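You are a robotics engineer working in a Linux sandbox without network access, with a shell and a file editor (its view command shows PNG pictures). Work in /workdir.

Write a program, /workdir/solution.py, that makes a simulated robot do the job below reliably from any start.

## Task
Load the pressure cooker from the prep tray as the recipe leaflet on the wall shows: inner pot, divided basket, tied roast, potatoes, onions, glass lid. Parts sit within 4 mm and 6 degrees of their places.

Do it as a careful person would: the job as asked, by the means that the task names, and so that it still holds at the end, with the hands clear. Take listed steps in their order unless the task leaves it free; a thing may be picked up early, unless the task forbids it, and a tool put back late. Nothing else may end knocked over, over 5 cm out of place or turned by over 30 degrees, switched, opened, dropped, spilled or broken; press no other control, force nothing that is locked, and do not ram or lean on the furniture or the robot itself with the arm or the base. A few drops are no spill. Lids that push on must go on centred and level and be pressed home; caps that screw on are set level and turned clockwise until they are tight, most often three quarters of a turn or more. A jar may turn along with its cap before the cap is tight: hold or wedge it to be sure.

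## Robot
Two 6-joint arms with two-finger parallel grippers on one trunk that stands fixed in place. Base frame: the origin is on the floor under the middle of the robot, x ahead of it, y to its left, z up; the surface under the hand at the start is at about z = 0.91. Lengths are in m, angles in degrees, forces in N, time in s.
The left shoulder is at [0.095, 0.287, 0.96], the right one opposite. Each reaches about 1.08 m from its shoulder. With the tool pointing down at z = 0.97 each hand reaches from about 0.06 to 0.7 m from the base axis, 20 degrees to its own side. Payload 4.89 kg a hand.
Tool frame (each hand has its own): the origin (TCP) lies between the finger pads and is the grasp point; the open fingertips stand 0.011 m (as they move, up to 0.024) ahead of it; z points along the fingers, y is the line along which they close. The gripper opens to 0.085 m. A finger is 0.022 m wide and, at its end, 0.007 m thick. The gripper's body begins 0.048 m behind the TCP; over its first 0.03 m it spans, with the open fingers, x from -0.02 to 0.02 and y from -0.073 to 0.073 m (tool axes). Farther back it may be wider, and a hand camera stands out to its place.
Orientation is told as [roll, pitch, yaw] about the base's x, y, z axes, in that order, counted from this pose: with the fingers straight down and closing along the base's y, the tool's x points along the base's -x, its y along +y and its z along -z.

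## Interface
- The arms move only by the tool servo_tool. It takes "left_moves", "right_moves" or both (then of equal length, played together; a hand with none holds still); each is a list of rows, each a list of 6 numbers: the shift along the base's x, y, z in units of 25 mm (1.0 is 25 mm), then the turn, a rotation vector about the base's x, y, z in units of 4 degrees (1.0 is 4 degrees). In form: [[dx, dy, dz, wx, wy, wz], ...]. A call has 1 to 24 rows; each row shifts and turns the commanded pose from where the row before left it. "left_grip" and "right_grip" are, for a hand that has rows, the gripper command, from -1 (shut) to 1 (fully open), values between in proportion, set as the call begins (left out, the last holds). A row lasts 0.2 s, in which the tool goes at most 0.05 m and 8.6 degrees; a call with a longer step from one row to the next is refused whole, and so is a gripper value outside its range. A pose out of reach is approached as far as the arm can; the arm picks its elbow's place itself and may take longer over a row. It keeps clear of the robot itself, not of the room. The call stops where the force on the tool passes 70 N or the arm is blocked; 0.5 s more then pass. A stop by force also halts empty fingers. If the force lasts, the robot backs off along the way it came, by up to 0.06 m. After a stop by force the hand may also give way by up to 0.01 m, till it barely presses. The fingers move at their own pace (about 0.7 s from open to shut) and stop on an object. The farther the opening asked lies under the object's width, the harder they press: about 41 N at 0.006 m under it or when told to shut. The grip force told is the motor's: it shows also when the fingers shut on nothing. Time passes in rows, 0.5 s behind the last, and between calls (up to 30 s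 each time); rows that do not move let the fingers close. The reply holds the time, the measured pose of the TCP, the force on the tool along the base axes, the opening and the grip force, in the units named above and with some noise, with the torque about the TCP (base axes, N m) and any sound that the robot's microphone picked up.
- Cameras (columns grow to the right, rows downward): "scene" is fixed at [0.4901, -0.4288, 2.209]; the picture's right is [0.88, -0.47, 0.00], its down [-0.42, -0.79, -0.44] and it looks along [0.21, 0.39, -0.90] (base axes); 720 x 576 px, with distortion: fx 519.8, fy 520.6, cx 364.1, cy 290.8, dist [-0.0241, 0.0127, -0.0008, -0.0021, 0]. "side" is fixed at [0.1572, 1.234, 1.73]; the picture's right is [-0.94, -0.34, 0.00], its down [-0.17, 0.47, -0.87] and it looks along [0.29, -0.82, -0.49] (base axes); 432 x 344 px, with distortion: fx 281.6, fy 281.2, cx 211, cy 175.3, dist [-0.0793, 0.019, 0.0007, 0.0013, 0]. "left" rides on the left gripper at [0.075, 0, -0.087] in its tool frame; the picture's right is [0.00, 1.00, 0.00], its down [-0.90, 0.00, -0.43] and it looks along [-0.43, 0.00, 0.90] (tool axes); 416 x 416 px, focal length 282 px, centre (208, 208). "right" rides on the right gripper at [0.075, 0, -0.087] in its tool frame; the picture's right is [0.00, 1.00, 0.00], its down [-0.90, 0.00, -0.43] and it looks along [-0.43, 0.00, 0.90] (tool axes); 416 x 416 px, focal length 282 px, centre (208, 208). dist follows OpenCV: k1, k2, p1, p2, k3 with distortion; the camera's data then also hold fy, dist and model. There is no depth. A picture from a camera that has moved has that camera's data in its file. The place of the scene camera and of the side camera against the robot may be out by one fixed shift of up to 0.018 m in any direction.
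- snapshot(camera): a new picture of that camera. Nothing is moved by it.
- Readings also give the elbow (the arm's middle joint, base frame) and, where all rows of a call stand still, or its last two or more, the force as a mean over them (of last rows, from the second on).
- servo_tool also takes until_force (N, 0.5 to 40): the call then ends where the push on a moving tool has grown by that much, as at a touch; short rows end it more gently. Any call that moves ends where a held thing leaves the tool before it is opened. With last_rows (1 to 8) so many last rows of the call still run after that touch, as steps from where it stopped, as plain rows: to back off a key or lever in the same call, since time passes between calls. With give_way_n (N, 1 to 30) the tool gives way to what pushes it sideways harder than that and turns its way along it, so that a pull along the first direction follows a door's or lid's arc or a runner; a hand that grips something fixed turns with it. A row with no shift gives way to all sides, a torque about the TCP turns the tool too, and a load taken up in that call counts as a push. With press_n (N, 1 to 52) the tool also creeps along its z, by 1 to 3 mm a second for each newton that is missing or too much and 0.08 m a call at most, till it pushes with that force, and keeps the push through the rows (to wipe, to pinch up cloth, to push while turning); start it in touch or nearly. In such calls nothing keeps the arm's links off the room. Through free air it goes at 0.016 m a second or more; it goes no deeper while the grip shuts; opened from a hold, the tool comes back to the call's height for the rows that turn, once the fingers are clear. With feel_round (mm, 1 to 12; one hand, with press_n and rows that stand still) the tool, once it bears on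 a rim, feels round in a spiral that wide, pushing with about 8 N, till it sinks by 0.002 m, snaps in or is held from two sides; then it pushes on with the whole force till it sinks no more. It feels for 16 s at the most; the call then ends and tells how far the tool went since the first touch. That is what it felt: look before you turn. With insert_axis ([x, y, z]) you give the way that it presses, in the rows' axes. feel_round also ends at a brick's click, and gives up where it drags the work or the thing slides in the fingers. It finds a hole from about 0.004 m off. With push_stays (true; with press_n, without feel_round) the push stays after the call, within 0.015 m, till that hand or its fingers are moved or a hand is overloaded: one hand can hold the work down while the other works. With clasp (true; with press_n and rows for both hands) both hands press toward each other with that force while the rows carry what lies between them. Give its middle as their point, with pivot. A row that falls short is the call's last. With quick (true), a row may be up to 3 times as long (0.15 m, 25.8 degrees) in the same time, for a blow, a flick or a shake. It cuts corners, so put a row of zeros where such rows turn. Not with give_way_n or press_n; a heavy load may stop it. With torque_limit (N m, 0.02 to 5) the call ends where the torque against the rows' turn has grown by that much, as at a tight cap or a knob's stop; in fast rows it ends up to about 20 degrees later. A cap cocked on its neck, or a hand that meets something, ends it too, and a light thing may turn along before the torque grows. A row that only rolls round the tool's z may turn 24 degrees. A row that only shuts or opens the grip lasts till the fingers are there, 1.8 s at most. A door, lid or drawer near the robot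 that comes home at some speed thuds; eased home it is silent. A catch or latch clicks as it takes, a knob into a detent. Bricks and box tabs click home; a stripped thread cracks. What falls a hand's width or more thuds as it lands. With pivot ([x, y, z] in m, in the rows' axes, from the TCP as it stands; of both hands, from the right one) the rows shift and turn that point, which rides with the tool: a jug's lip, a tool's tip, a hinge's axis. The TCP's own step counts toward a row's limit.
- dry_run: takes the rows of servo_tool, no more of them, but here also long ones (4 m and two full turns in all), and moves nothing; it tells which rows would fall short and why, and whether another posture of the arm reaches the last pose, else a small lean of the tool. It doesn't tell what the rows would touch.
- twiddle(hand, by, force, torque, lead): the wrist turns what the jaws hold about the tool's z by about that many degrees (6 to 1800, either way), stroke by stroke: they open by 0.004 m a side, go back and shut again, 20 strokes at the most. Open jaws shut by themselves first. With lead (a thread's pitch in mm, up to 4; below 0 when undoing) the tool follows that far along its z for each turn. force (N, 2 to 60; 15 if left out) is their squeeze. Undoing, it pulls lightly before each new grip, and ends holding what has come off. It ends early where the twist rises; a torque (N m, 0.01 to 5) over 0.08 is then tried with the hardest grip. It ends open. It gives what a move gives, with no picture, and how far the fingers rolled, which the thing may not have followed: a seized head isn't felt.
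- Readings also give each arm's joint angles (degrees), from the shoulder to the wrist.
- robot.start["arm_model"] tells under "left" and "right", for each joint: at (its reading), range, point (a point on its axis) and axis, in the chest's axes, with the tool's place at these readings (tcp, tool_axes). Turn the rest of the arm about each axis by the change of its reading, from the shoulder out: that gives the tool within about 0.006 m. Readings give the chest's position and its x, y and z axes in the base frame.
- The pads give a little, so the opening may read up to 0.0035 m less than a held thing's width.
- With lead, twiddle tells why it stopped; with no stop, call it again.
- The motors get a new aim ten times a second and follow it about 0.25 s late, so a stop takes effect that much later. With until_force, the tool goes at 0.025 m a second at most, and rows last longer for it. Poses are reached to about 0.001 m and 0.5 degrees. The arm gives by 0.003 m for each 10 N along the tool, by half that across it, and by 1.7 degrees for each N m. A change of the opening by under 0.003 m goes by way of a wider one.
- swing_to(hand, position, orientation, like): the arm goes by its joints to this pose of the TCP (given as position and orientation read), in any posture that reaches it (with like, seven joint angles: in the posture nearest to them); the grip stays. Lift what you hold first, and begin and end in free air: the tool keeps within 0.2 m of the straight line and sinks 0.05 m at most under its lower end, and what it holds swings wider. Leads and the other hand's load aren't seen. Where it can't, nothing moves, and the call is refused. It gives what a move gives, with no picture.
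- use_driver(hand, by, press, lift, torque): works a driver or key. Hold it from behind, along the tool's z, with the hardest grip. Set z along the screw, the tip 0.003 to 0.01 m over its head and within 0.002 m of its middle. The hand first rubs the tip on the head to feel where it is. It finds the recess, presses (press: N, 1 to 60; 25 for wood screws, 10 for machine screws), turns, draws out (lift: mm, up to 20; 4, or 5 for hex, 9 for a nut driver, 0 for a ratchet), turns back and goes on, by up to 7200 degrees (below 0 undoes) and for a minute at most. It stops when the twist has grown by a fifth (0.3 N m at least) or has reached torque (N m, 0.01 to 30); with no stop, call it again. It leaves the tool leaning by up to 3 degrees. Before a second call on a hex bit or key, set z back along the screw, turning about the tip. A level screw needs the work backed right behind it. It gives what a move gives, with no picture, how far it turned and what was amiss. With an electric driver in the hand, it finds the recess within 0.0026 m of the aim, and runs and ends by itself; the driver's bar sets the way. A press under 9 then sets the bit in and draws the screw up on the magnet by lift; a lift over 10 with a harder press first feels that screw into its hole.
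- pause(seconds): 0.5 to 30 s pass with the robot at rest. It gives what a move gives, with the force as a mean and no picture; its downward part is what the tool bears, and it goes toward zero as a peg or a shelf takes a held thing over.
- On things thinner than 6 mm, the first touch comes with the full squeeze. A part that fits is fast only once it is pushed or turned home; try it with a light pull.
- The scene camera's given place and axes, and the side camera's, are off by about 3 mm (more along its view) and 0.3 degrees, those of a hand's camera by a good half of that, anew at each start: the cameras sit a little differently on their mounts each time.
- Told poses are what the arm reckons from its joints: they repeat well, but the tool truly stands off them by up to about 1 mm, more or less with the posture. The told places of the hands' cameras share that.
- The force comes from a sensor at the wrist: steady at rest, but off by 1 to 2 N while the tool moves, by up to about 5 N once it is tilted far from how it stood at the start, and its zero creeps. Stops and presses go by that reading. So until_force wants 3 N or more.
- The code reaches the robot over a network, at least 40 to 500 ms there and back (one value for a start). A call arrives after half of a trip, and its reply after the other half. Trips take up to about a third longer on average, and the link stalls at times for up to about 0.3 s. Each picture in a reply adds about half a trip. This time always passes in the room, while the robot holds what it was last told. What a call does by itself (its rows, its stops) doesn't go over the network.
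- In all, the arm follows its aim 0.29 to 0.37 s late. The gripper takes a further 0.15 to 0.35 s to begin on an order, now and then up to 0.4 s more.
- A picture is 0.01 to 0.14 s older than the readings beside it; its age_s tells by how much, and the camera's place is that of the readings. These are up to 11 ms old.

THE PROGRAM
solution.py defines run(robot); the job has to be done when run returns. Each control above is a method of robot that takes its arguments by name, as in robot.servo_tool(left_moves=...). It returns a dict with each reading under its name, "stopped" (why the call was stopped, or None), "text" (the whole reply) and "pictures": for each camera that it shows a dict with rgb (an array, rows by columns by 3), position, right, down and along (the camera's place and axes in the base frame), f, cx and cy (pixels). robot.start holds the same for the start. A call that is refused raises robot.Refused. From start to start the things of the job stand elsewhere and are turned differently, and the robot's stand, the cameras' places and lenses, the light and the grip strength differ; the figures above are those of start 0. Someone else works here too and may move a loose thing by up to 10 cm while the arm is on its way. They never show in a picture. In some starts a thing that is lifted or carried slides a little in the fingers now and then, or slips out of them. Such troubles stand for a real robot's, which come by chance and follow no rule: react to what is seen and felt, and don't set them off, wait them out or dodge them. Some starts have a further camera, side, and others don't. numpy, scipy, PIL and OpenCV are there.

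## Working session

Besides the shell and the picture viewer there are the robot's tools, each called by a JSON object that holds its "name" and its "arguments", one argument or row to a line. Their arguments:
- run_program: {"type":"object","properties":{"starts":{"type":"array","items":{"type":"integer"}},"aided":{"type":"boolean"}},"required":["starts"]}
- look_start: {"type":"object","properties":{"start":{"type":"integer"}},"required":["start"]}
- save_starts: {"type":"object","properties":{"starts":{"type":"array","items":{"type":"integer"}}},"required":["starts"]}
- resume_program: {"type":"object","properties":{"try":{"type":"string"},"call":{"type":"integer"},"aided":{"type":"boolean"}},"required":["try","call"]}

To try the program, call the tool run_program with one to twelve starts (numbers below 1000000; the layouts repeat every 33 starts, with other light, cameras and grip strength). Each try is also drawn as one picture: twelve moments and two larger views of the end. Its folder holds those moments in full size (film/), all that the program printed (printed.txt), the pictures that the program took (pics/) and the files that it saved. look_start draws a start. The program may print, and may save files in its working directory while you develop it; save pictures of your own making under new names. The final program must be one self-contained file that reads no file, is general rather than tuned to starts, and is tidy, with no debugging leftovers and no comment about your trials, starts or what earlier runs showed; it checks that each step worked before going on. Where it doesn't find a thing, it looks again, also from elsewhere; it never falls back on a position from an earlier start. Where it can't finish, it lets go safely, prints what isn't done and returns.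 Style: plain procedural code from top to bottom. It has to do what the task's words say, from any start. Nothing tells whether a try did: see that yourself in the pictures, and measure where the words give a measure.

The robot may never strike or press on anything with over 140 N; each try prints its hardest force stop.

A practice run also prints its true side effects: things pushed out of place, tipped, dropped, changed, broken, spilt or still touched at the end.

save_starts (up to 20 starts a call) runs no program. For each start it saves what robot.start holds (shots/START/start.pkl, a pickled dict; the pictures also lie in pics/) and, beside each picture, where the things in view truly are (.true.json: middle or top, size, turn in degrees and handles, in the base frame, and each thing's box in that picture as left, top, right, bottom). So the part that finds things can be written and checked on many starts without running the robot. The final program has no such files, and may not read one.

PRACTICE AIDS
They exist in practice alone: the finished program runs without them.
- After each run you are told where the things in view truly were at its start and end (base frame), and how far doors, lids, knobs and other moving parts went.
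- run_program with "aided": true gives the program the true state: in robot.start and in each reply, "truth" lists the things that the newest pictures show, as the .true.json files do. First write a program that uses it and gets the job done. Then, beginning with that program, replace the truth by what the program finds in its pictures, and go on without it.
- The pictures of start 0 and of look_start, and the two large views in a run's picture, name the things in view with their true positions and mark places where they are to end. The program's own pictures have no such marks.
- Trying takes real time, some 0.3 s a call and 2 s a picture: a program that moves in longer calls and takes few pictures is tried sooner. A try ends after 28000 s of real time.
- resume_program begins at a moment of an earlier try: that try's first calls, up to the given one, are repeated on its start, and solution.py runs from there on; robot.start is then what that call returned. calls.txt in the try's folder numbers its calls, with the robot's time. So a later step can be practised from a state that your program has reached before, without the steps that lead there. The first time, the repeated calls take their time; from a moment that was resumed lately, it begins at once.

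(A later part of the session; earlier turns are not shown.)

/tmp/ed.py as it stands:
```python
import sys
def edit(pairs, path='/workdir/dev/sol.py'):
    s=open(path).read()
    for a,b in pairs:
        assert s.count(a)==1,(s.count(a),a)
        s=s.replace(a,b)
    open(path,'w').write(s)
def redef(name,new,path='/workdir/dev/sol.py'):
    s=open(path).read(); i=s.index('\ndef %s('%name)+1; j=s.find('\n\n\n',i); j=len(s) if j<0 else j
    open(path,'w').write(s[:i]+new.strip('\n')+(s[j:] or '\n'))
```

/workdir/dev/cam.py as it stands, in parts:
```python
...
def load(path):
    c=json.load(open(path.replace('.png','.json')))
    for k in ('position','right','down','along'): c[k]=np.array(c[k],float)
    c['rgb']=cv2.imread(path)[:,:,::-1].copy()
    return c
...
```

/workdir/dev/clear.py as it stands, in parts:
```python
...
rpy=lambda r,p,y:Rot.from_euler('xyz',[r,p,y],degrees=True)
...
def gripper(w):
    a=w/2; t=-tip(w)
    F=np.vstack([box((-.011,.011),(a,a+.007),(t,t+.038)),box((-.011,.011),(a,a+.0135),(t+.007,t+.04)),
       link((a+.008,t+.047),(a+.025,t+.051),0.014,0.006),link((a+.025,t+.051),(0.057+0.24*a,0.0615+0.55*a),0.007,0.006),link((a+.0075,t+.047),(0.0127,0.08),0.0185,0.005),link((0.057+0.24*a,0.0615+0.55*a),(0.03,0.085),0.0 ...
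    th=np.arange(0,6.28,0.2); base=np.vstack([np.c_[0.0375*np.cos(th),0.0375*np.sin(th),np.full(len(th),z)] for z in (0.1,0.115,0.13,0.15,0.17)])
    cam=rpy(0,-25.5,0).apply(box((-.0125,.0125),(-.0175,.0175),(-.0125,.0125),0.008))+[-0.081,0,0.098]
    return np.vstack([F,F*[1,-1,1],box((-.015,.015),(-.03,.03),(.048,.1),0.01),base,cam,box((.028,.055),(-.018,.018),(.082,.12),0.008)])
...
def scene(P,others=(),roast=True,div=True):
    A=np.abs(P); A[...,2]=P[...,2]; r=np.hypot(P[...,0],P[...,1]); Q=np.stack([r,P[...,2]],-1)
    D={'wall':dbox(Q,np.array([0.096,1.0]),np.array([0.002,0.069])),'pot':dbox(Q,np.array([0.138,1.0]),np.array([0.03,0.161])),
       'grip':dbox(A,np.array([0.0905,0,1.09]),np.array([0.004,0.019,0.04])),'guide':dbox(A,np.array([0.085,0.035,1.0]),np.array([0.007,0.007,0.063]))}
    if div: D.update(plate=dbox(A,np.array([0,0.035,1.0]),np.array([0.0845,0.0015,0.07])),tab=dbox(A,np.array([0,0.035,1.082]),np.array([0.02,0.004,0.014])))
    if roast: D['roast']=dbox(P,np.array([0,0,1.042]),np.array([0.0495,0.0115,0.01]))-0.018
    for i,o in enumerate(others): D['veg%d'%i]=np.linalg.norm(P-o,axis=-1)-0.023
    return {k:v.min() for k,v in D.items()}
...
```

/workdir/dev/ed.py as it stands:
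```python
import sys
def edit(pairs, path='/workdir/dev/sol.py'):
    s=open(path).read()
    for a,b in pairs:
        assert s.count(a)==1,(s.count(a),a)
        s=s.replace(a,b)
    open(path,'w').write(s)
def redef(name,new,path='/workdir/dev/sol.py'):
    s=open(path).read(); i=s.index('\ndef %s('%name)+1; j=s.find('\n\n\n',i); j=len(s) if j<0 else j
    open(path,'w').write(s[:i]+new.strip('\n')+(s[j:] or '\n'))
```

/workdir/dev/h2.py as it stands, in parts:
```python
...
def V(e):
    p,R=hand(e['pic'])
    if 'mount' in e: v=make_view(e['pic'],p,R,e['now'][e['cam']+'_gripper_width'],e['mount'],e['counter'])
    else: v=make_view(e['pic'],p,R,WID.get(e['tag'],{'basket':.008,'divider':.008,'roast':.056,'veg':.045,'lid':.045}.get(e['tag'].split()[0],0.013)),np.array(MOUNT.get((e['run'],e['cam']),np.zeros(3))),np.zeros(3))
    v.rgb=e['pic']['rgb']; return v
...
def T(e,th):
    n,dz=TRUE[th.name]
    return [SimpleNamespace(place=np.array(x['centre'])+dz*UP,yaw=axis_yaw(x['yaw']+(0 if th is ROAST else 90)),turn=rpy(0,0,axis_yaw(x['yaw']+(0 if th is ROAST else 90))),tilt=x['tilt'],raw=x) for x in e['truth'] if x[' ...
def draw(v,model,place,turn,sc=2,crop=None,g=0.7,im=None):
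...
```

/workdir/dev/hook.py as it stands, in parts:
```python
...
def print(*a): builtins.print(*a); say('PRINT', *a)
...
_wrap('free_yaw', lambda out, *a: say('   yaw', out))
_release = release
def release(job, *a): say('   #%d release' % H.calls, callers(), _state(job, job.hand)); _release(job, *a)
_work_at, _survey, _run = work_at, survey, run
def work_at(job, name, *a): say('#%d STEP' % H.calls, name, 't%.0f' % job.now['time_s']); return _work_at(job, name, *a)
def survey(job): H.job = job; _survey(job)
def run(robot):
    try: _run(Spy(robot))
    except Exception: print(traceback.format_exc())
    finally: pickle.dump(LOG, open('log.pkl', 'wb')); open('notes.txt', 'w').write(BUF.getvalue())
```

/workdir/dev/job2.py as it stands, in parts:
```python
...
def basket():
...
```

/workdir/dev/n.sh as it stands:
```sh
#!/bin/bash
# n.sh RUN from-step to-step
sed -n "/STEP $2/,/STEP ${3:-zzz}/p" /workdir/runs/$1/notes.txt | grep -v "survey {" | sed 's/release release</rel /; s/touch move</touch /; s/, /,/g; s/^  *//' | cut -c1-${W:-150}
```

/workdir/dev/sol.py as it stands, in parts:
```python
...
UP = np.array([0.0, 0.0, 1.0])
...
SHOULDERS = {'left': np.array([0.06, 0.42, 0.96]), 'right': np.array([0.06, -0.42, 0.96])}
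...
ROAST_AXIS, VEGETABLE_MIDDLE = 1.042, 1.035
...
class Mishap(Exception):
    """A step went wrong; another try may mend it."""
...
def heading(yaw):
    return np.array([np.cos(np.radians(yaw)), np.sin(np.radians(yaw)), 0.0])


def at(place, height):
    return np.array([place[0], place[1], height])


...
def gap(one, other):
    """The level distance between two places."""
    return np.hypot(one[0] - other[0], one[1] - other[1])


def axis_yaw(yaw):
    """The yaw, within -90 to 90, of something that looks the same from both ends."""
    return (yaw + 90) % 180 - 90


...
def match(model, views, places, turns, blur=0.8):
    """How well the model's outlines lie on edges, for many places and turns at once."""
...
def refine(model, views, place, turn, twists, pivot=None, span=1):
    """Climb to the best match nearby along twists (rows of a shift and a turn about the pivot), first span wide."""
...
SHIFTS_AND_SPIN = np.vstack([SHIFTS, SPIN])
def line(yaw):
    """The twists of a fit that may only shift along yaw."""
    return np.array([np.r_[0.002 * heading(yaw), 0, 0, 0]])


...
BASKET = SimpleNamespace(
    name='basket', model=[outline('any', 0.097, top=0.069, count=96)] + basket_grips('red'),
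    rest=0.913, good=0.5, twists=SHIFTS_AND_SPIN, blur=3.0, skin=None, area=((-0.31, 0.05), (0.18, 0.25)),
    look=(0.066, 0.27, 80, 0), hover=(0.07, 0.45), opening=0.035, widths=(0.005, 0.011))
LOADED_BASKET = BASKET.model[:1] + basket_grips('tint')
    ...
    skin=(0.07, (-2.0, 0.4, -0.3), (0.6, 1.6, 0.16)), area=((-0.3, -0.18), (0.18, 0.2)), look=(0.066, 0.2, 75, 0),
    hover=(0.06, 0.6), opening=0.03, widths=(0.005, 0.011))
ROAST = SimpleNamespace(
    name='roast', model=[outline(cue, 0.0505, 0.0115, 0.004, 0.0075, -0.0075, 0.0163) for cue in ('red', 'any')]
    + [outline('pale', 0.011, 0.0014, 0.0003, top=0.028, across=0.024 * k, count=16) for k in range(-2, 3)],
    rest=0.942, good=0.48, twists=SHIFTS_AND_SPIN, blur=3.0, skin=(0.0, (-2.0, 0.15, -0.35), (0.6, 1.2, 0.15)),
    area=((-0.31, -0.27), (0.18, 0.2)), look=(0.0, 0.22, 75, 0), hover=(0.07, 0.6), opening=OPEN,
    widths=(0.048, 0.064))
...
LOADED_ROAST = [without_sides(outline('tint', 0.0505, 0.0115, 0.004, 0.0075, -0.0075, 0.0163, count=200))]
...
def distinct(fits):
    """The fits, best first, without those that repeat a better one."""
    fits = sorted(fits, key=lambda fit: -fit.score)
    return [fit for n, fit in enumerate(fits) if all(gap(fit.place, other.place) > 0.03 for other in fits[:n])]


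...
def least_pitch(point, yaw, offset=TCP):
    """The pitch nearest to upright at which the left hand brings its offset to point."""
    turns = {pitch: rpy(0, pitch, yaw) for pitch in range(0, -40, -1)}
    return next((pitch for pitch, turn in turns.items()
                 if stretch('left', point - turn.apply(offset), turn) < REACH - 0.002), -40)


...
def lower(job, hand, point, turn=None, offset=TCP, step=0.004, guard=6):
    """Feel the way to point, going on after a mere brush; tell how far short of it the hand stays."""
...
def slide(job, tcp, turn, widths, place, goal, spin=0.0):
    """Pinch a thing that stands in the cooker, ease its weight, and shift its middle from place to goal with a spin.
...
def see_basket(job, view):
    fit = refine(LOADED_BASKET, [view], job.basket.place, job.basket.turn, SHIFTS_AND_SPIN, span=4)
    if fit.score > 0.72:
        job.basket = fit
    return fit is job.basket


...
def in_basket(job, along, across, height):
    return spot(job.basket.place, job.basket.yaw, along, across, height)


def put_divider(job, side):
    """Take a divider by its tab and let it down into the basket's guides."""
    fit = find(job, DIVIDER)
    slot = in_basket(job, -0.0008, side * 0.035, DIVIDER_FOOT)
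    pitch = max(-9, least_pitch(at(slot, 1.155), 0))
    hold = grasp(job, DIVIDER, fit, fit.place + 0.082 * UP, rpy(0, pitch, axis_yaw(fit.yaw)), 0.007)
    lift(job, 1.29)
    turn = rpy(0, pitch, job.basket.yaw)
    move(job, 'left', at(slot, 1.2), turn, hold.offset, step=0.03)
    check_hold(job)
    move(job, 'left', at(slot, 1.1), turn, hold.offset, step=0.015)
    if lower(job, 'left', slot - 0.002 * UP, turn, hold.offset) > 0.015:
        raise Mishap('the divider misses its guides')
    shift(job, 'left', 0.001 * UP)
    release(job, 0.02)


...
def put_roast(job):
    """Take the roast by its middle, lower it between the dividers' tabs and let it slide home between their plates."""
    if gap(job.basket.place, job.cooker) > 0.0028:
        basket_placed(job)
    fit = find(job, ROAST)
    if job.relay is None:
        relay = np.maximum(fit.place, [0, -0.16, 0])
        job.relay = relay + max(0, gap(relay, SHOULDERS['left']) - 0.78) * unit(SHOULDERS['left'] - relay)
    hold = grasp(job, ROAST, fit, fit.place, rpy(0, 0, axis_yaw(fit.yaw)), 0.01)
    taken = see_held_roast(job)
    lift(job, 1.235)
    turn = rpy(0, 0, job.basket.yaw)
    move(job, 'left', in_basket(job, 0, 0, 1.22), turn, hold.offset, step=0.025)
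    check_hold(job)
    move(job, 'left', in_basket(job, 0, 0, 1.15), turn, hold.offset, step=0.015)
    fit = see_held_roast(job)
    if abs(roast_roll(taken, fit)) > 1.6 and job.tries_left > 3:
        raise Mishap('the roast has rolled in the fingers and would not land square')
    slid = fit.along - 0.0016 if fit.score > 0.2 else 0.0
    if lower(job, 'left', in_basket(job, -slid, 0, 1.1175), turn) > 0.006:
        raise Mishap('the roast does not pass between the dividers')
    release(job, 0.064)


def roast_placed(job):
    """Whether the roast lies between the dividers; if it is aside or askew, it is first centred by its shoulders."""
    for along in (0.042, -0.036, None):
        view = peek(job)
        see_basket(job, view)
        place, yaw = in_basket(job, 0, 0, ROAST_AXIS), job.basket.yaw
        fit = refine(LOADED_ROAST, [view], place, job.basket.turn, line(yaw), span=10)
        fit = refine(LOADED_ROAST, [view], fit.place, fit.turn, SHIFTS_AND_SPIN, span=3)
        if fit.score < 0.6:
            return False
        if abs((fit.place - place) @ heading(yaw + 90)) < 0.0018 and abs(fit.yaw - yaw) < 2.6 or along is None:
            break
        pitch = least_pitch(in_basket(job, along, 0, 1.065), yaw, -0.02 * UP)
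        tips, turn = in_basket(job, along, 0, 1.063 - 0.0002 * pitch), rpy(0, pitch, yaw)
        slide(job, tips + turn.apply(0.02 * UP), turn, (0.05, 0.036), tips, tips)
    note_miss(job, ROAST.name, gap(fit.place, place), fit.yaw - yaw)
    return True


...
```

```bash
cd /workdir/dev && cat > t3.py <<'E'
from clear import *
G=np.vstack([gripper(0.008),gripper(0.02)])
for pitch in (0,-5,-9,-11):
    for depth in (0.007,0.0,-0.002):
        R=rpy(0,pitch,0); W=R.apply(G+[0,0,depth])+[0,0.035,1.014+0.082]
        D=scene(W,roast=False,div=False); print(pitch,depth,{k:round(v*1000,1) for k,v in D.items()})
E
python3 t3.py; cd ..; for d in runs/037_* runs/040_* runs/042_*; do grep -h 'release release<put_divider' $d/notes.txt | sed -E 's/.*p\[[^,]*,[^,]*,([^]]*)\] o\[[^,]*, ([^,]*),.*/\1:\2/' | tr '\n' ' '; done
```

```text
0 0.007 {'wall': np.float64(38.5), 'pot': np.float64(10.1), 'grip': np.float64(54.3), 'guide': np.float64(68.9)}
0 0.0 {'wall': np.float64(36.0), 'pot': np.float64(7.5), 'grip': np.float64(47.3), 'guide': np.float64(67.6)}
0 -0.002 {'wall': np.float64(35.4), 'pot': np.float64(7.2), 'grip': np.float64(45.3), 'guide': np.float64(67.4)}
-5 0.007 {'wall': np.float64(38.3), 'pot': np.float64(9.0), 'grip': np.float64(46.4), 'guide': np.float64(67.7)}
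-5 0.0 {'wall': np.float64(36.0), 'pot': np.float64(6.6), 'grip': np.float64(39.5), 'guide': np.float64(65.7)}
-5 -0.002 {'wall': np.float64(35.4), 'pot': np.float64(6.5), 'grip': np.float64(37.5), 'guide': np.float64(65.3)}
-9 0.007 {'wall': np.float64(38.1), 'pot': np.float64(7.8), 'grip': np.float64(40.0), 'guide': np.float64(66.9)}
-9 0.0 {'wall': np.float64(36.0), 'pot': np.float64(1.7), 'grip': np.float64(33.0), 'guide': np.float64(64.3)}
-9 -0.002 {'wall': np.float64(35.4), 'pot': np.float64(-0.2), 'grip': np.float64(31.0), 'guide': np.float64(63.7)}
-11 0.007 {'wall': np.float64(38.0), 'pot': np.float64(5.1), 'grip': np.float64(36.9), 'guide': np.float64(66.6)}
-11 0.0 {'wall': np.float64(36.0), 'pot': np.float64(-1.7), 'grip': np.float64(29.9), 'guide': np.float64(63.7)}
-11 -0.002 {'wall': np.float64(35.4), 'pot': np.float64(-3.7), 'grip': np.float64(27.9), 'guide': np.float64(63.0)}
1102.3:0.1 1102.8:0.1 1103.1:-0.1 1103.1:-0.1 1102.6:-0.2 1102.7:-4.1 1107.5:-0.1 1103.5:-0.3 1102.6:0.1 1103.6:-1.0 1102.1:0.0 1102.7:0.0 1110.5:0.3 1103.3:0.2 1103.6:0.1 1103.7:0.1 1109.8:-3.8 1115.8:-8.0 1103.5:0.1 1103.3:-0.1 1114.2:0.4 1102.7:0.0 1104.5:0.0 1102.8:0.1 1103.3:0.0 1104.1:0.0 1103.2:0.0 1103.0:-0.1 1102.6:-0.1 1102.6:0.1 1104.5:0.0 1102.2:-0.1 1102.8:0.1 1103.4:-4.0 1110.0:0.1 1103.4:-0.1 1103.0:0.2 1103.3:-0.1 1102.5:0.1 1103.1:0.1 1102.9:-4.1 1103.0:-9.1 1102.5:0.1 1108.5:0.1 1103.5:-4.2 1102.3:-8.2 1103.4:-4.0 1103.2:-7.9 1103.7:0.2 1112.5:0.1 1103.8:0.0 1110.3:0.3 1102.8:0.0 1102.5:-0.1 1103.3:-4.0 1114.0:-7.8 
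```

```bash
cd /workdir && python3 - <<'E'
import sys; sys.path.insert(0,'dev')
from ed import *
edit([("rpy(0, pitch, axis_yaw(fit.yaw)), 0.007)","rpy(0, pitch, axis_yaw(fit.yaw)), 0.001)"),
("hover=(0.06, 0.6), opening=0.03, widths","hover=(0.066, 0.6), opening=0.03, widths"),
("turn, hold.offset) > 0.015:\n        raise Mishap('the divider misses","turn, hold.offset) > 0.03:\n        raise Mishap('the divider misses")])
E
cat dev/sol.py dev/hook.py > solution.py
```

```text
(no output)
```

{"name": "run_program", "arguments": {
  "starts": [330,336,360],
  "aided": true
}}

```text
start 330: the program ran to its end; ended at 1169 s after 473 calls; force stops 0; side effects: none; picture: runs/046_start330/film.png
truly, at the start (base frame, m): inner pot middle [0.426, 0.654, 0.992], turned -82.0 degrees; roasting basket middle [0.394, 0.347, 0.979], turned 97.0 degrees; basket divider middle [0.404, 0.161, 0.955], turned -90.0 degrees; basket divider middle [0.404, 0.116, 0.955], turned -90.0 degrees; tied roast middle [0.403, 0.043, 0.942], turned 2.0 degrees; red potato middle [0.358, -0.041, 0.935], turned -90.0 degrees; white onion middle [0.448, -0.042, 0.936], turned -90.0 degrees; red potato middle [0.358, -0.109, 0.935], turned -40.0 degrees; white onion middle [0.434, -0.257, 0.932], turned -104.0 degrees; glass lid middle [0.704, 0.606, 0.935], turned -90.0 degrees; minus key middle [0.56, 0.359, 1.068], slid to -0.0 (shut 0.0, open 0.002); plus key middle [0.557, 0.272, 1.068], slid to -0.0 (shut 0.0, open 0.002); rice key middle [0.56, 0.351, 1.022], slid to -0.0 (shut 0.0, open 0.002); meat key middle [0.558, 0.316, 1.022], slid to -0.0 (shut 0.0, open 0.002); steam key middle [0.557, 0.28, 1.022], slid to -0.0 (shut 0.0, open 0.002); sear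 key middle [0.56, 0.351, 0.993], slid to -0.0 (shut 0.0, open 0.002)
truly, at the end (base frame, m): inner pot middle [0.715, 0.31, 1.078], turned -93.0 degrees; roasting basket middle [0.715, 0.309, 1.065], turned 87.0 degrees; basket divider middle [0.717, 0.343, 1.055], turned -93.0 degrees; basket divider middle [0.713, 0.274, 1.055], turned -93.0 degrees; tied roast middle [0.714, 0.308, 1.042], turned -1.0 degrees; red potato middle [0.738, 0.243, 1.035], turned -107.0 degrees; white onion middle [0.742, 0.371, 1.036], turned -12.0 degrees; red potato middle [0.687, 0.245, 1.035], turned -158.0 degrees; white onion middle [0.691, 0.373, 1.036], turned 1.0 degrees; glass lid middle [0.715, 0.31, 1.179], turned -93.0 degrees
truly, parts that move: minus key slides from 0 (shut) to 2 (open) mm: -0 at the start, -0 to -0 on the way, -0 at the end; plus key slides from 0 (shut) to 2 (open) mm: -0 at the start, -0 to -0 on the way, -0 at the end; rice key slides from 0 (shut) to 2 (open) mm: -0 at the start, -0 to -0 on the way, -0 at the end; meat key slides from 0 (shut) to 2 (open) mm: -0 at the start, -0 to -0 on the way, -0 at the end; steam key slides from 0 (shut) to 2 (open) mm: -0 at the start, -0 to -0 on the way, -0 at the end; sear key slides from 0 (shut) to 2 (open) mm: -0 at the start, -0 to -0 on the way, -0 at the end; box near outer flap turns from 0 (shut) to 150 (open) degrees: 6.4 at the start, 6.4 to 6.4 on the way, 6.4 at the end; box front inner flap turns from 0 (shut) to 150 (open) degrees: -0 at the start, -0 to -0 on the way, -0 at the end
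The cooker is loaded.

start 336: the program ran to its end; ended at 1113 s after 399 calls; force stops 0; side effects: none; picture: runs/046_start336/film.png
truly, at the start (base frame, m): inner pot middle [0.589, 0.667, 0.992], turned -88.0 degrees; roasting basket middle [0.554, 0.394, 0.977], turned -5.0 degrees; basket divider middle [0.556, 0.144, 0.955], turned -91.0 degrees; basket divider middle [0.555, 0.099, 0.955], turned -91.0 degrees; tied roast middle [0.554, 0.026, 0.942], turned 1.0 degrees; red potato middle [0.508, -0.057, 0.935], turned -91.0 degrees; white onion middle [0.598, -0.058, 0.936], turned -91.0 degrees; red potato middle [0.601, -0.276, 0.931], turned -3.0 degrees; white onion middle [0.598, -0.126, 0.936], turned -21.0 degrees; glass lid middle [0.855, 0.606, 0.935], turned -90.0 degrees; prep tray middle [0.555, 0.114, 0.921], turned -91.0 degrees; plus key middle [0.707, 0.271, 1.068], slid to -0.0 (shut 0.0, open 0.002); minus key middle [0.71, 0.359, 1.068], slid to -0.0 (shut 0.0, open 0.002)
truly, at the end (base frame, m): inner pot middle [0.866, 0.309, 1.078], turned -90.0 degrees; roasting basket middle [0.866, 0.308, 1.065], turned -92.0 degrees; basket divider middle [0.866, 0.343, 1.055], turned -92.0 degrees; basket divider middle [0.865, 0.273, 1.055], turned -92.0 degrees; tied roast middle [0.868, 0.308, 1.042], turned -2.0 degrees; red potato middle [0.838, 0.244, 1.035], turned 154.0 degrees; white onion middle [0.894, 0.371, 1.036], turned -78.0 degrees; red potato middle [0.888, 0.243, 1.035], turned -83.0 degrees; white onion middle [0.843, 0.373, 1.036], turned 91.0 degrees; glass lid middle [0.866, 0.309, 1.179], turned -90.0 degrees; minus key middle [0.71, 0.359, 1.068], slid to -0.0 (shut 0.0, open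 0.002)
truly, parts that move: plus key slides from 0 (shut) to 2 (open) mm: -0 at the start, -0 to -0 on the way, -0 at the end; minus key slides from 0 (shut) to 2 (open) mm: -0 at the start, -0 to -0 on the way, -0 at the end; meat key slides from 0 (shut) to 2 (open) mm: -0 at the start, -0 to -0 on the way, -0 at the end; rice key slides from 0 (shut) to 2 (open) mm: -0 at the start, -0 to -0 on the way, -0 at the end; steam key slides from 0 (shut) to 2 (open) mm: -0 at the start, -0 to -0 on the way, -0 at the end; pot sensor slides from 0 (shut) to 4 (open) mm: -0 at the start, -0 to 4 on the way, 4 at the end; box near outer flap turns from 0 (shut) to 150 (open) degrees: 6.4 at the start, 6.4 to 6.4 on the way, 6.4 at the end; box front inner flap turns from 0 (shut) to 150 (open) degrees: -0 at the start, -0 to -0 on the way, -0 at the end
The cooker is loaded.

start 360: the program ran to its end; ended at 722 s after 304 calls; force stops 0; side effects: none; picture: runs/046_start360/film.png
truly, at the start (base frame, m): inner pot middle [0.547, 0.637, 0.992], turned -87.0 degrees; roasting basket middle [0.552, 0.254, 0.979], turned -91.0 degrees; basket divider middle [0.55, 0.114, 0.955], turned -91.0 degrees; basket divider middle [0.549, 0.069, 0.955], turned -91.0 degrees; tied roast middle [0.548, -0.004, 0.942], turned 1.0 degrees; red potato middle [0.502, -0.087, 0.935], turned -91.0 degrees; white onion middle [0.592, -0.089, 0.936], turned -91.0 degrees; red potato middle [0.585, -0.33, 0.931], turned 44.0 degrees; white onion middle [0.615, -0.172, 0.936], turned -160.0 degrees; glass lid middle [0.855, 0.556, 0.935], turned -90.0 degrees; prep tray middle [0.55, 0.084, 0.921], turned -91.0 degrees
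truly, at the end (base frame, m): inner pot middle [0.865, 0.259, 1.078], turned -94.0 degrees; roasting basket middle [0.866, 0.26, 1.065], turned -93.0 degrees; basket divider middle [0.868, 0.294, 1.055], turned -93.0 degrees; basket divider middle [0.862, 0.226, 1.055], turned -93.0 degrees; tied roast middle [0.868, 0.261, 1.042], turned -4.0 degrees; red potato middle [0.502, -0.087, 0.935], turned -91.0 degrees; white onion middle [0.592, -0.089, 0.936], turned -91.0 degrees; red potato middle [0.585, -0.33, 0.931], turned 44.0 degrees; white onion middle [0.615, -0.172, 0.936], turned -160.0 degrees; glass lid middle [0.855, 0.556, 0.935], turned -90.0 degrees
truly, parts that move: plus key slides from 0 (shut) to 2 (open) mm: -0 at the start, -0 to -0 on the way, -0 at the end; minus key slides from 0 (shut) to 2 (open) mm: -0 at the start, -0 to -0 on the way, -0 at the end; meat key slides from 0 (shut) to 2 (open) mm: -0 at the start, -0 to -0 on the way, -0 at the end; rice key slides from 0 (shut) to 2 (open) mm: -0 at the start, -0 to -0 on the way, -0 at the end; steam key slides from 0 (shut) to 2 (open) mm: -0 at the start, -0 to -0 on the way, -0 at the end; box near outer flap turns from 0 (shut) to 150 (open) degrees: 6.4 at the start, 6.4 to 6.4 on the way, 6.4 at the end; box front inner flap turns from 0 (shut) to 150 (open) degrees: -0 at the start, -0 to -0 on the way, -0 at the end; top drawer unit drawer slides from 0 (shut) to 475 (open) mm: 0 at the start, 0 to 0 on the way, 0 at the end
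inner pot: the pot has slid in the fingers as far as its lip
roast: not seen in its place
Stopping: no roast is to be seen
Not done: roast, first potato, second potato, first onion, second onion, lid
```

```bash
cd /workdir && W=170 dev/n.sh 046_start360 'roast' | head -24; cat > dev/t1.py <<'E'
from h2 import *
L=pickle.load(open('/workdir/runs/046_start360/log.pkl','rb'))
es=[e for e in L if 'roast_placed' in e['tag']]
ims=[]
for e in es[-2:]:
    v=V(e); t=T(e,ROAST)[0]
    print(e['call'],[round(match(LOADED_ROAST,[v],t.place,t.turn)[0],2), round(match(ROAST.model,[v],t.place,t.turn)[0],2)])
    ims.append(draw(v,LOADED_ROAST,t.place,t.turn,sc=1.5))
cv2.imwrite('/workdir/view/a.png',np.hstack(ims)[...,::-1])
E
cd dev; python3 t1.py
```

```text
#230 STEP roast t550
#233 close left roast score 0.85 err [-0.5,0.2,0.0] yaw -0.5 TRUE [-317.0,-264.0,942.0] y1 t0
#235 grasp<put_roast roast score 0.78 last 0.71 err [-0.5,0.2,0.0] yaw -0.5 TRUE [-317.0,-264.0,942.0] y1 t0
#239 shut t568 p[-317.3,-263.7,952.7] o[0.0,0.1,0.4] F[-0.8,0.1,0.9] w0.0555 g17 
#240 see_held_roast<put_roast roast score 0.48 err [1.9,0.3,-3.3] yaw -0.6 TRUE [-317.0,-264.0,942.0] y1 t0
#246 see_held_roast<put_roast roast score 0.52 err [2.5,0.9,-3.4] yaw -0.8 TRUE [3.0,-1.0,1150.0] y-2 t6
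ROLL 0.75 ncc 0.95 along [2.3,3.3]
#247 rel put_roast t589 p[-0.4,0.3,1116.9] o[-0.4,-1.5,-2.8] F[-0.3,0.0,-2.7] w0.0555 g18 
#255 see_basket<roast_placed basket score 0.82 err [0.6,1.9,0.0] yaw 0.6 TRUE [1.0,-1.0,1065.0] y-93 t0
#255 roast_placed roast score 0.68 err [0.9,0.8,0.0] yaw 2.6 TRUE [3.0,0.0,1042.0] y-5 t0
#255 roast_placed roast score 0.82 err [0.2,0.9,0.0] yaw -1.4 TRUE [3.0,0.0,1042.0] y-5 t0
#263 rel slide<roast_placed t618 p[40.8,-0.7,1085.5] o[-0.2,-7.1,-2.3] F[0.4,-0.3,3.6] w0.0363 g0 
#271 see_basket<roast_placed basket score 0.79 err [0.3,0.9,0.0] yaw 0.6 TRUE [1.0,0.0,1065.0] y-93 t0
#271 roast_placed roast score 0.59 err [-11.9,0.3,0.0] yaw 1.6 TRUE [3.0,1.0,1042.0] y-4 t0
#271 roast_placed roast score 0.59 err [-11.4,0.2,0.0] yaw 2.0 TRUE [3.0,1.0,1042.0] y-4 t0
PRINT roast: not seen in its place
#274 close: no roast [0.55,-0.0,0.94]
PRINT Stopping: no roast is to be seen
PRINT Not done: roast,first potato,second potato,first onion,second onion,lid
254 [np.float64(0.77), np.float64(0.23)]
270 [np.float64(0.78), np.float64(0.18)]
```

View /workdir/view/a.png

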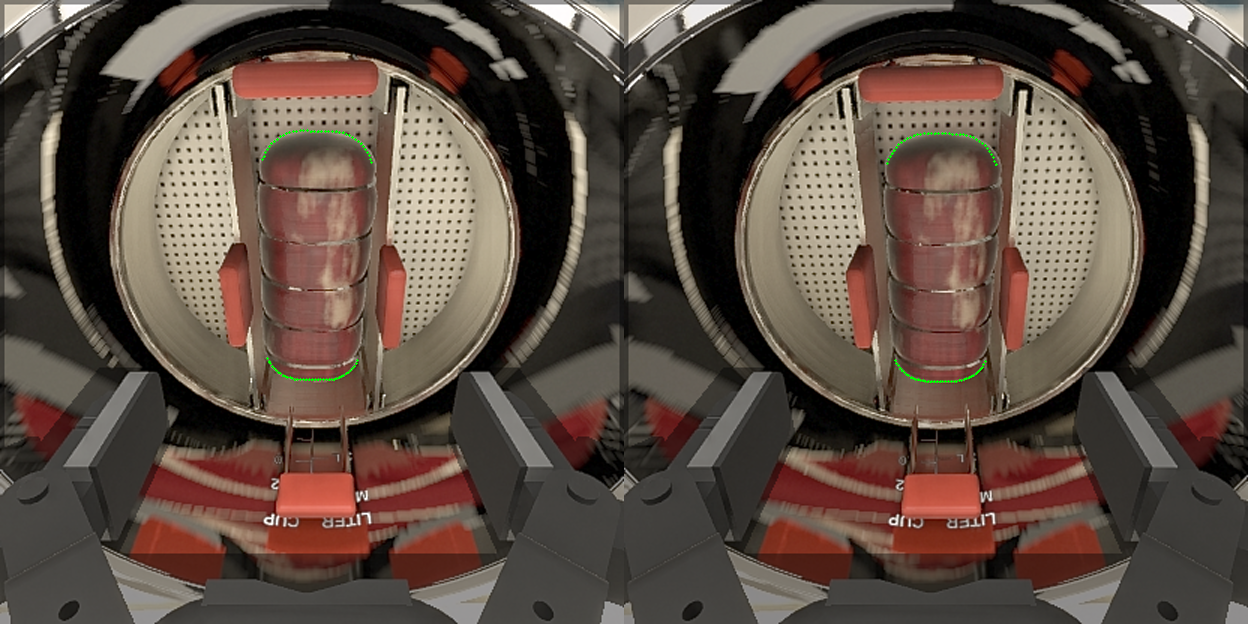

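```bash
cd /workdir/dev && cat > t1.py <<'E'
from h2 import *
import glob
from multiprocessing import Pool
def one(d):
    L=pickle.load(open(d+'/log.pkl','rb')); out=[]
    es=[e for e in L if 'roast_placed' in e['tag']]+[e for e in L if 'divider_placed' in e['tag']][-1:]
    for e in es:
        v=V(e); b=T(e,BASKET)
        if not b: continue
        b=refine(LOADED_BASKET,[v],b[0].place,b[0].turn,SHIFTS_AND_SPIN,span=2)
        t=[t for t in T(e,ROAST) if gap(t.place,b.place)<0.05]
        place=at(b.place,ROAST_AXIS)
        f=refine(LOADED_ROAST,[v],place,b.turn,line(b.yaw),span=10); f=refine(LOADED_ROAST,[v],f.place,f.turn,SHIFTS_AND_SPIN,span=3)
        g=max((refine(LOADED_ROAST,[v],place+a*heading(b.yaw),b.turn,SHIFTS_AND_SPIN) for a in np.arange(-0.016,0.017,0.004)),key=lambda f:f.score)
        h=max([g,refine(LOADED_ROAST,[v],g.place,g.turn,SHIFTS_AND_SPIN,span=3)],key=lambda f:f.score)
        r=[d[-12:],e['call'],len(t)]
        for x in (f,g,h): r+=[x.score]+([gap(x.place,t[0].place)*1e3,abs(axis_yaw(x.yaw-t[0].yaw))] if t else [0,0])
        out.append(r)
    return out
if __name__=='__main__':
    ds=[d for p in ('03[4-7]','04[026]') for d in glob.glob('/workdir/runs/%s_*'%p)]
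    R=sum(Pool(4).map(one,ds),[])
    P=np.array([r[3:] for r in R if r[2]]); N=np.array([r[3:] for r in R if not r[2]])
    np.set_printoptions(precision=2)
    print(len(P),len(N)); print('min',P.min(0)); print('mean',P.mean(0)); print('max',P.max(0)); print('absent max',N.max(0)[::3],np.sort(N[:,3])[-5:])
    for r in R:
        if r[2] and (r[7]>2 or r[6]<0.7 or r[4]>2.5): print(r[:2],np.array(r[3:]))
E
timeout 550 python3 t1.py; cd ..; cat > dev/t4.py <<'E'
import glob,re,collections
S=collections.defaultdict(list)
for d in glob.glob('runs/037_*')+glob.glob('runs/04[026]_*'):
    for l in open(d+'/notes.txt'):
        m=re.match(r'\s+#\d+ (see_basket|divider_placed|pot_placed|lid_placed|veg)\S* (.*?) score (\S+).* err \[([^\]]*)\]',l)
        if m:
            e=max(abs(float(x)) for x in m[4].split(','))
            S[m[1],e<6].append((float(m[3]),d[5:]))
for k,v in sorted(S.items()): v.sort(); print(k,len(v),v[:3] if k[1] else v[-3:])
E
python3 dev/t4.py
```

```text
('divider_placed', False) 3 [(0.02, '040_start52'), (0.04, '037_start19'), (0.07, '042_start111')]
('divider_placed', True) 62 [(1.16, '037_start27'), (1.18, '042_start100'), (1.19, '037_start27')]
('lid_placed', False) 2 [(0.3, '037_start19'), (0.32, '037_start19')]
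('lid_placed', True) 112 [(0.84, '037_start27'), (0.88, '037_start19'), (0.89, '037_start20')]
('pot_placed', True) 157 [(0.91, '042_start111'), (0.92, '042_start111'), (0.95, '042_start111')]
('see_basket', False) 5 [(0.47, '040_start52'), (0.64, '037_start19'), (0.64, '037_start19')]
('see_basket', True) 416 [(0.65, '037_start25'), (0.68, '037_start25'), (0.7, '037_start25')]
('veg', True) 353 [(0.69, '040_start31'), (0.7, '037_start16'), (0.7, '042_start22')]multiprocessing.pool.RemoteTraceback: 
"""
Traceback (most recent call last):
  File "/workdir/dev/t1.py", line 5, in one
    L=pickle.load(open(d+'/log.pkl','rb')); out=[]
                  ~~~~^^^^^^^^^^^^^^^^^^^
FileNotFoundError: [Errno 2] No such file or directory: '/workdir/runs/035_start75/log.pkl'
"""

The above exception was the direct cause of the following exception:

Traceback (most recent call last):
  File "/workdir/dev/t1.py", line 22, in <module>
    R=sum(Pool(4).map(one,ds),[])
          ~~~~~~~~~~~^^^^^^^^
FileNotFoundError: [Errno 2] No such file or directory: '/workdir/runs/035_start75/log.pkl'
```

```bash
cd /workdir/dev && sed -i "s|for d in glob.glob('/workdir/runs/%s_\*'%p)\]|for d in glob.glob('/workdir/runs/%s_*'%p) if os.path.exists(d+'/log.pkl')]|" t1.py && timeout 560 python3 t1.py; cd ..; grep -h 'see_basket.*score 0\.[67]' runs/037_start25/notes.txt runs/037_start19/notes.txt runs/04[026]_*/notes.txt | awk '$5<0.745' | cut -c1-140 | head -20
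```

```text
45 39
min [0.6  0.18 0.   0.67 0.14 0.   0.67 0.14 0.  ]
mean [0.86 1.39 0.81 0.87 1.09 0.83 0.87 1.06 0.84]
max [ 1.02 13.87  5.06  1.02  3.76  8.06  1.02  3.76  8.06]
absent max [0.54 0.54 0.54] [0.49 0.49 0.5  0.5  0.54]
['/037_start10', 157] [0.67 1.97 0.72 0.67 1.9  0.72 0.67 1.9  0.72]
['/037_start17', 174] [0.95 2.06 0.02 0.95 2.12 0.   0.95 2.12 0.  ]
['/034_start75', 202] [0.7  1.39 4.46 0.7  1.46 4.34 0.7  1.46 4.34]
['042_start111', 286] [0.75 1.61 0.6  0.75 3.   0.   0.75 1.61 0.66]
['/040_start10', 175] [0.69 2.22 0.06 0.69 2.23 0.06 0.69 2.23 0.06]
['046_start336', 169] [0.82 3.7  0.86 0.82 3.76 0.86 0.82 3.76 0.86]
['/042_start32', 188] [0.8  2.41 0.34 0.81 2.41 0.34 0.81 2.41 0.34]
['046_start360', 270] [ 0.6  13.87  1.58  0.87  2.    0.6   0.87  2.    0.6 ]
   #260 see_basket<see_vegetables<vegetable_placed basket score 0.65 err [-0.4,-0.8,0.0] yaw 0.1 TRUE [0.0,0.0,1065.0] y-92 t0
   #305 see_basket<see_vegetables<vegetable_placed basket score 0.68 err [-0.4,-0.8,0.0] yaw -0.4 TRUE [0.0,0.0,1065.0] y-92 t0
   #321 see_basket<see_vegetables<vegetable_placed basket score 0.70 err [-0.4,-1.1,0.0] yaw -0.1 TRUE [0.0,0.0,1065.0] y-92 t0
   #377 see_basket<see_vegetables<vegetable_placed basket score 0.71 err [-0.7,-0.4,0.0] yaw -0.4 TRUE [0.0,0.0,1065.0] y-92 t0
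   #422 see_basket<see_vegetables<vegetable_placed basket score 0.70 err [-0.8,-1.0,0.0] yaw 0.5 TRUE [0.0,0.0,1065.0] y-92 t0
   #440 see_basket<see_vegetables<vegetable_placed basket score 0.74 err [-0.6,-0.7,0.0] yaw -0.7 TRUE [0.0,0.0,1065.0] y-92 t0
   #458 see_basket<see_vegetables<vegetable_placed basket score 0.74 err [-0.8,-1.0,0.0] yaw -0.1 TRUE [0.0,0.0,1065.0] y-92 t0
   #129 see_basket<basket_placed basket score 0.64 err [318.9,-84.6,88.0] yaw 60.0 TRUE [-332.0,86.0,977.0] y22 t2
   #180 see_basket<basket_placed basket score 0.64 err [245.4,-19.5,86.0] yaw -4.8 TRUE [-258.0,21.0,979.0] y89 t0
```

```bash
cd /workdir && python3 - <<'E'
import sys; sys.path.insert(0,'dev')
from ed import *
edit([("""        fit = refine(LOADED_ROAST, [view], place, job.basket.turn, line(yaw), span=10)
        fit = refine(LOADED_ROAST, [view], fit.place, fit.turn, SHIFTS_AND_SPIN, span=3)
""","""        fit = distinct(refine(LOADED_ROAST, [view], place + ahead * heading(yaw), job.basket.turn, SHIFTS_AND_SPIN)
                       for ahead in np.arange(-0.016, 0.017, 0.004))[0]
""")])
E
cat > dev/t5.py <<'E'
import glob,re,os,numpy as np
R=[]
for d in sorted(glob.glob('runs/03[4-7]_*')+glob.glob('runs/04[026]_*')):
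    if not os.path.exists(d+'/notes.txt'): continue
    N=open(d+'/notes.txt').read()
    m=list(re.finditer(r'see_held_roast\S* roast score (\S+) err \[([^,]*),.*TRUE \[([^,]*),[^,]*,([^\]]*)\] y\S+ t(\d+)\n\s+ROLL.*along \[([^,]*),([^\]]*)\]\n\s+#\d+ release release<put_roast t\d+ p\[([^,]*),\S+ o\[[^,]*, ([^,]*),.*\n.*see_basket.* err \[([^,]*),.*TRUE \[([^,]*),.*\n.*TRUE \[([^,]*),',N))
    if not m: continue
    sc,err,hx,hz,tilt,a0,a1,tcp,pitch,berr,bx,fx=map(float,m[-1].groups())
    R.append([err,hz,tilt,a0,a1,pitch,tcp,bx,berr,fx,fx-tcp,fx-bx]); print(d[5:].ljust(13),' '.join('%6.1f'%x for x in R[-1]))
R=np.array(R); print('              err     hz   tilt     a0     a1  pitch    tcp     bx   berr     fx  f-tcp    f-b'); print(R.mean(0).round(1),R.std(0).round(1))
for cols in ([4],[4,5],[4,5,2]):
    A=np.c_[R[:,cols],np.ones(len(R))]; c=np.linalg.lstsq(A,R[:,10],rcond=None)[0]; print(cols,c.round(2),(R[:,10]-A@c).std().round(2))
print((R[:,10]-(R[:,4]-1.6)).mean(),(R[:,10]-(R[:,4]-1.6)).std())
E
python3 dev/t5.py
```

```text
037_start10      0.0 1151.0    0.0    2.6    0.8    0.0    1.4    0.0   -0.2    2.0    0.6    2.0
037_start15      1.1 1150.0    0.0    2.5    2.6    0.1   -0.2    1.0   -0.0    1.0    1.2    0.0
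037_start16      1.3 1150.0    1.0    3.1    1.5    0.1   -0.1    1.0   -0.4    1.0    1.1    0.0
037_start17      1.8 1151.0    0.0    3.6    1.5    0.1    1.0    0.0    0.9    1.0    0.0    1.0
037_start18      0.8 1150.0    1.0    4.6    1.8    0.2   -0.4    0.0    0.2    0.0    0.4    0.0
037_start19      0.6 1151.0    0.0    0.7    0.1   -0.2    0.9    0.0   -0.5    1.0    0.1    1.0
037_start20      2.2 1149.0    0.0    3.0    3.4    0.0   -2.7    0.0   -1.0   -2.0    0.7   -2.0
037_start22      0.9 1149.0    0.0    3.0    0.9    0.1    0.7    1.0   -0.4    1.0    0.3    0.0
037_start25      2.0 1149.0    5.0    1.0    2.9    0.0   -2.4    0.0   -0.8    0.0    2.4    0.0
037_start27      0.0 1150.0    0.0    0.1   -0.3    0.1    1.6    0.0   -0.6    1.0   -0.6    1.0
037_start75      0.5 1150.0    0.0    1.8    1.9    0.4   -2.5   -1.0   -1.1   -1.0    1.5    0.0
040_start10     -0.1 1150.0    0.0    0.6    0.7   -0.1    2.2    2.0   -0.9    2.0   -0.2    0.0
040_start26      0.6 1148.0    0.0    2.1    0.7    0.1    1.0    1.0   -0.4    0.0   -1.0   -1.0
040_start28     -1.0 1150.0    1.0    2.1   -0.1   -0.4    0.0   -1.0   -0.3    1.0    1.0    2.0
040_start29      1.8 1148.0    0.0    4.7    2.0    0.1    1.3    3.0   -0.7    2.0    0.7   -1.0
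040_start31      1.3 1149.0    0.0    0.7    2.1    0.0   -0.5   -1.0   -0.2   -1.0   -0.5    0.0
040_start49      1.5 1149.0    1.0    1.9    2.1    0.1    1.0    1.0   -0.7    0.0   -1.0   -1.0
040_start52      0.6 1149.0    0.0    4.0    1.2   -0.2    1.0    1.0   -0.3    2.0    1.0    1.0
042_start100     1.9 1149.0    0.0    1.4    2.7    0.1    0.5    1.0   -0.3    2.0    1.5    1.0
042_start103     2.1 1149.0    0.0    4.4    3.0    0.0   -0.8    0.0    0.1    0.0    0.8    0.0
042_start107     3.0 1149.0    5.0    1.9    3.3   -0.3   -1.8    0.0    0.0   -1.0    0.8   -1.0
042_start111     0.3 1151.0    1.0    1.7    1.4    0.3   -2.2   -1.0   -0.9   -2.0    0.2   -1.0
042_start113     1.7 1150.0    6.0    2.0    2.8   -0.1   -1.9   -1.0    0.3   -2.0   -0.1   -1.0
042_start120     1.7 1150.0    6.0    0.5    2.6   -0.8   -1.0    0.0   -0.4    0.0    1.0    0.0
042_start19     -0.3 1149.0    0.0    1.8    0.9   -0.5    2.3    1.0    0.1    4.0    1.7    3.0
042_start22      0.1 1150.0    0.0    1.0    1.0   -0.1    2.1    2.0   -0.5    3.0    0.9    1.0
042_start32     -1.3 1151.0    0.0    4.5    0.5    0.0    1.3    1.0   -1.0    3.0    1.7    2.0
042_start80      0.7 1149.0    5.0    1.5    1.5   -0.5   -1.0    0.0   -0.3    1.0    2.0    1.0
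046_start330     1.0 1149.0    0.0    1.5    1.8    0.0   -1.2    0.0   -0.4   -1.0    0.2   -1.0
046_start336     0.2 1148.0    4.0    3.0    1.3   -0.1    0.6    1.0   -0.7    3.0    2.4    2.0
046_start360     2.5 1150.0    6.0    2.3    3.3   -1.5   -0.4    1.0    0.6    3.0    3.4    2.0
              err     hz   tilt     a0     a1  pitch    tcp     bx   berr     fx  f-tcp    f-b
[ 1.0000e+00  1.1496e+03  1.4000e+00  2.2000e+00  1.7000e+00 -1.0000e-01
 -0.0000e+00  4.0000e-01 -3.0000e-01  8.0000e-01  8.0000e-01  4.0000e-01] [1.  0.9 2.2 1.3 1.  0.4 1.4 0.9 0.5 1.6 1.  1.2]
[4] [0.29 0.29] 0.95
[4, 5] [ 0.2  -1.35  0.31] 0.83
[4, 5, 2] [ 0.16 -1.15  0.06  0.33] 0.82
0.7064516129032259 1.1891811994301138
```

```bash
cd /workdir && python3 - <<'E'
import sys,pickle; sys.path.insert(0,'dev')
from ed import *
edit([("""    slid = fit.along - 0.0016 if fit.score > 0.2 else 0.0
    if lower(job, 'left', in_basket(job, -slid, 0, 1.1175), turn) > 0.006:""",
"""    slid = fit.along - 0.0017 if fit.score > 0.2 and abs(fit.along - 0.0017) > 0.0022 else 0.0
    if lower(job, 'left', in_basket(job, -0.0005 - slid, 0, 1.1175), turn) > 0.006:""")])
s=open('dev/sol.py').read()+'''
_release = release
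def release(job, *a):
    r = job.now; print('   rel', r['left_position'], r['left_force'], r['left_gripper_width'], r['left_grip_force']); _release(job, *a)
def run(robot):
    job = SimpleNamespace(robot=robot, now=robot.pause(seconds=0.5), hand='left', hold=None)
    job.turns = {hand: rpy(*job.now[hand + '_orientation']) for hand in SHOULDERS}
    job.basket = SimpleNamespace(place=np.array([0.866, 0.26, 1.0]), yaw=-2.5); yaw = -2.5
    def see(tag):
        t = robot.snapshot(camera='left')['truth']; t = t if isinstance(t, list) else t['things']
        print(tag, [(x['centre'], x['yaw'], x['tilt']) for x in t if x['name'] in ('roasting basket', 'tied roast')])
    see('start')
    for along, width, dx in ((-0.036, 0.034, -0.004), (0.042, 0.034, 0.004), (-0.036, 0.031, -0.006), (-0.036, 0.031, 0.006), (0.042, 0.031, -0.005)):
        pitch = least_pitch(in_basket(job, along, 0, 1.065), yaw, -0.02 * UP)
        tips, turn = in_basket(job, along, 0, 1.063 - 0.0002 * pitch), rpy(0, pitch, yaw)
        slide(job, tips + turn.apply(0.02 * UP), turn, (0.05, width), tips, tips + dx * heading(yaw))
        see(str((along, width, dx)))
'''
open('solution.py','w').write(s)
E
```

```text
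(no output)
```

{"name": "resume_program", "arguments": {
  "try": "046_start360",
  "call": 250,
  "aided": true
}}

```text
start 360: the program crashed; ended at 696 s after 53 calls; force stops 0; side effects: roast joint is still touched; picture: runs/047_start360/film.png
truly, at the start (base frame, m): inner pot middle [0.547, 0.637, 0.992], turned -87.0 degrees; roasting basket middle [0.552, 0.254, 0.979], turned -91.0 degrees; basket divider middle [0.55, 0.114, 0.955], turned -91.0 degrees; basket divider middle [0.549, 0.069, 0.955], turned -91.0 degrees; tied roast middle [0.548, -0.004, 0.942], turned 1.0 degrees; red potato middle [0.502, -0.087, 0.935], turned -91.0 degrees; white onion middle [0.592, -0.089, 0.936], turned -91.0 degrees; red potato middle [0.585, -0.33, 0.931], turned 44.0 degrees; white onion middle [0.615, -0.172, 0.936], turned -160.0 degrees; glass lid middle [0.855, 0.556, 0.935], turned -90.0 degrees; prep tray middle [0.55, 0.084, 0.921], turned -91.0 degrees
truly, at the end (base frame, m): inner pot middle [0.865, 0.259, 1.078], turned -94.0 degrees; roasting basket middle [0.866, 0.26, 1.065], turned -93.0 degrees; basket divider middle [0.868, 0.294, 1.055], turned -93.0 degrees; basket divider middle [0.864, 0.225, 1.055], turned -93.0 degrees; tied roast middle [0.866, 0.259, 1.042], turned -3.0 degrees; red potato middle [0.502, -0.087, 0.935], turned -91.0 degrees; white onion middle [0.592, -0.089, 0.936], turned -91.0 degrees; red potato middle [0.585, -0.33, 0.931], turned 44.0 degrees; white onion middle [0.615, -0.172, 0.936], turned -160.0 degrees; glass lid middle [0.855, 0.556, 0.935], turned -90.0 degrees; pressure cooker middle [0.865, 0.26, 1.031], turned -92.0 degrees; meat key middle [0.708, 0.265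, 1.022], slid to -0.0 (shut 0.0, open 0.002); steam key middle [0.707, 0.23, 1.022], slid to -0.0 (shut 0.0, open 0.002); rice key middle [0.709, 0.301, 1.022], slid to -0.0 (shut 0.0, open 0.002); warm key middle [0.707, 0.23, 0.993], slid to -0.0 (shut 0.0, open 0.002); start key middle [0.707, 0.239, 0.961], slid to -0.0 (shut 0.0, open 0.002)
truly, parts that move: plus key slides from 0 (shut) to 2 (open) mm: -0 at the start, -0 to -0 on the way, -0 at the end; minus key slides from 0 (shut) to 2 (open) mm: -0 at the start, -0 to -0 on the way, -0 at the end; meat key slides from 0 (shut) to 2 (open) mm: -0 at the start, -0 to -0 on the way, -0 at the end; rice key slides from 0 (shut) to 2 (open) mm: -0 at the start, -0 to -0 on the way, -0 at the end; steam key slides from 0 (shut) to 2 (open) mm: -0 at the start, -0 to -0 on the way, -0 at the end; box near outer flap turns from 0 (shut) to 150 (open) degrees: 6.4 at the start, 6.4 to 6.4 on the way, 6.4 at the end; box front inner flap turns from 0 (shut) to 150 (open) degrees: -0 at the start, -0 to -0 on the way, -0 at the end; top drawer unit drawer slides from 0 (shut) to 475 (open) mm: 0 at the start, 0 to 0 on the way, 0 at the end
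start [([0.866, 0.259, 1.065], -93.0, 0), ([0.868, 0.26, 1.042], -5.0, 0)]
   rel [0.8263, 0.2617, 1.0851] [3.8, -0.4, 8.4] 0.0329 2.7
(-0.036, 0.034, -0.004) [([0.866, 0.259, 1.065], -93.0, 0), ([0.864, 0.259, 1.042], -3.0, 0)]
   rel [0.9091, 0.2579, 1.0862] [-3.8, 0.4, 6.3] 0.0344 2.0
(0.042, 0.034, 0.004) [([0.866, 0.259, 1.065], -93.0, 0), ([0.866, 0.259, 1.042], -3.0, 0)]
   rel [0.824, 0.262, 1.0862] [2.6, 0.5, 4.4] 0.0314 1.3
(-0.036, 0.031, -0.006) [([0.866, 0.259, 1.065], -93.0, 0), ([0.863, 0.26, 1.042], -3.0, 0)]
   rel [0.8359, 0.2616, 1.0856] [-5.5, 0.4, 10.8] 0.0314 2.6
(-0.036, 0.031, 0.006) [([0.866, 0.26, 1.065], -93.0, 0), ([0.869, 0.26, 1.042], -3.0, 0)]
Traceback (most recent call last):
  File "solution.py", line 1139, in run
    slide(job, tips + turn.apply(0.02 * UP), turn, (0.05, width), tips, tips + dx * heading(yaw))
    ~~~~~^^^^^^^^^^^^^^^^^^^^^^^^^^^^^^^^^^^^^^^^^^^^^^^^^^^^^^^^^^^^^^^^^^^^^^^^^^^^^^^^^^^^^^^^
  File "solution.py", line 747, in slide
    move(job, 'left', at(point, max(tcp[2] + 0.0017, height_of(job))), turned, offset, step=0.002)
    ~~~~^^^^^^^^^^^^^^^^^^^^^^^^^^^^^^^^^^^^^^^^^^^^^^^^^^^^^^^^^^^^^^^^^^^^^^^^^^^^^^^^^^^^^^^^^^
  File "solution.py", line 420, in move
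    touched = any(servo(job, hand, rows[first:first + 24], **options) for first in range(0, len(rows), 24))
  File "solution.py", line 420, in <genexpr>
    touched = any(servo(job, hand, rows[first:first + 24], **options) for first in range(0, len(rows), 24))
                  ~~~~~^^^^^^^^^^^^^^^^^^^^^^^^^^^^^^^^^^^^^^^^^^^^^^
  File "solution.py", line 397, in servo
    raise Mishap(stopped)
<run_path>.Mishap: stopped in row 5 (left hand): the held thing left the tool; the commanded pose is now the measured one
```

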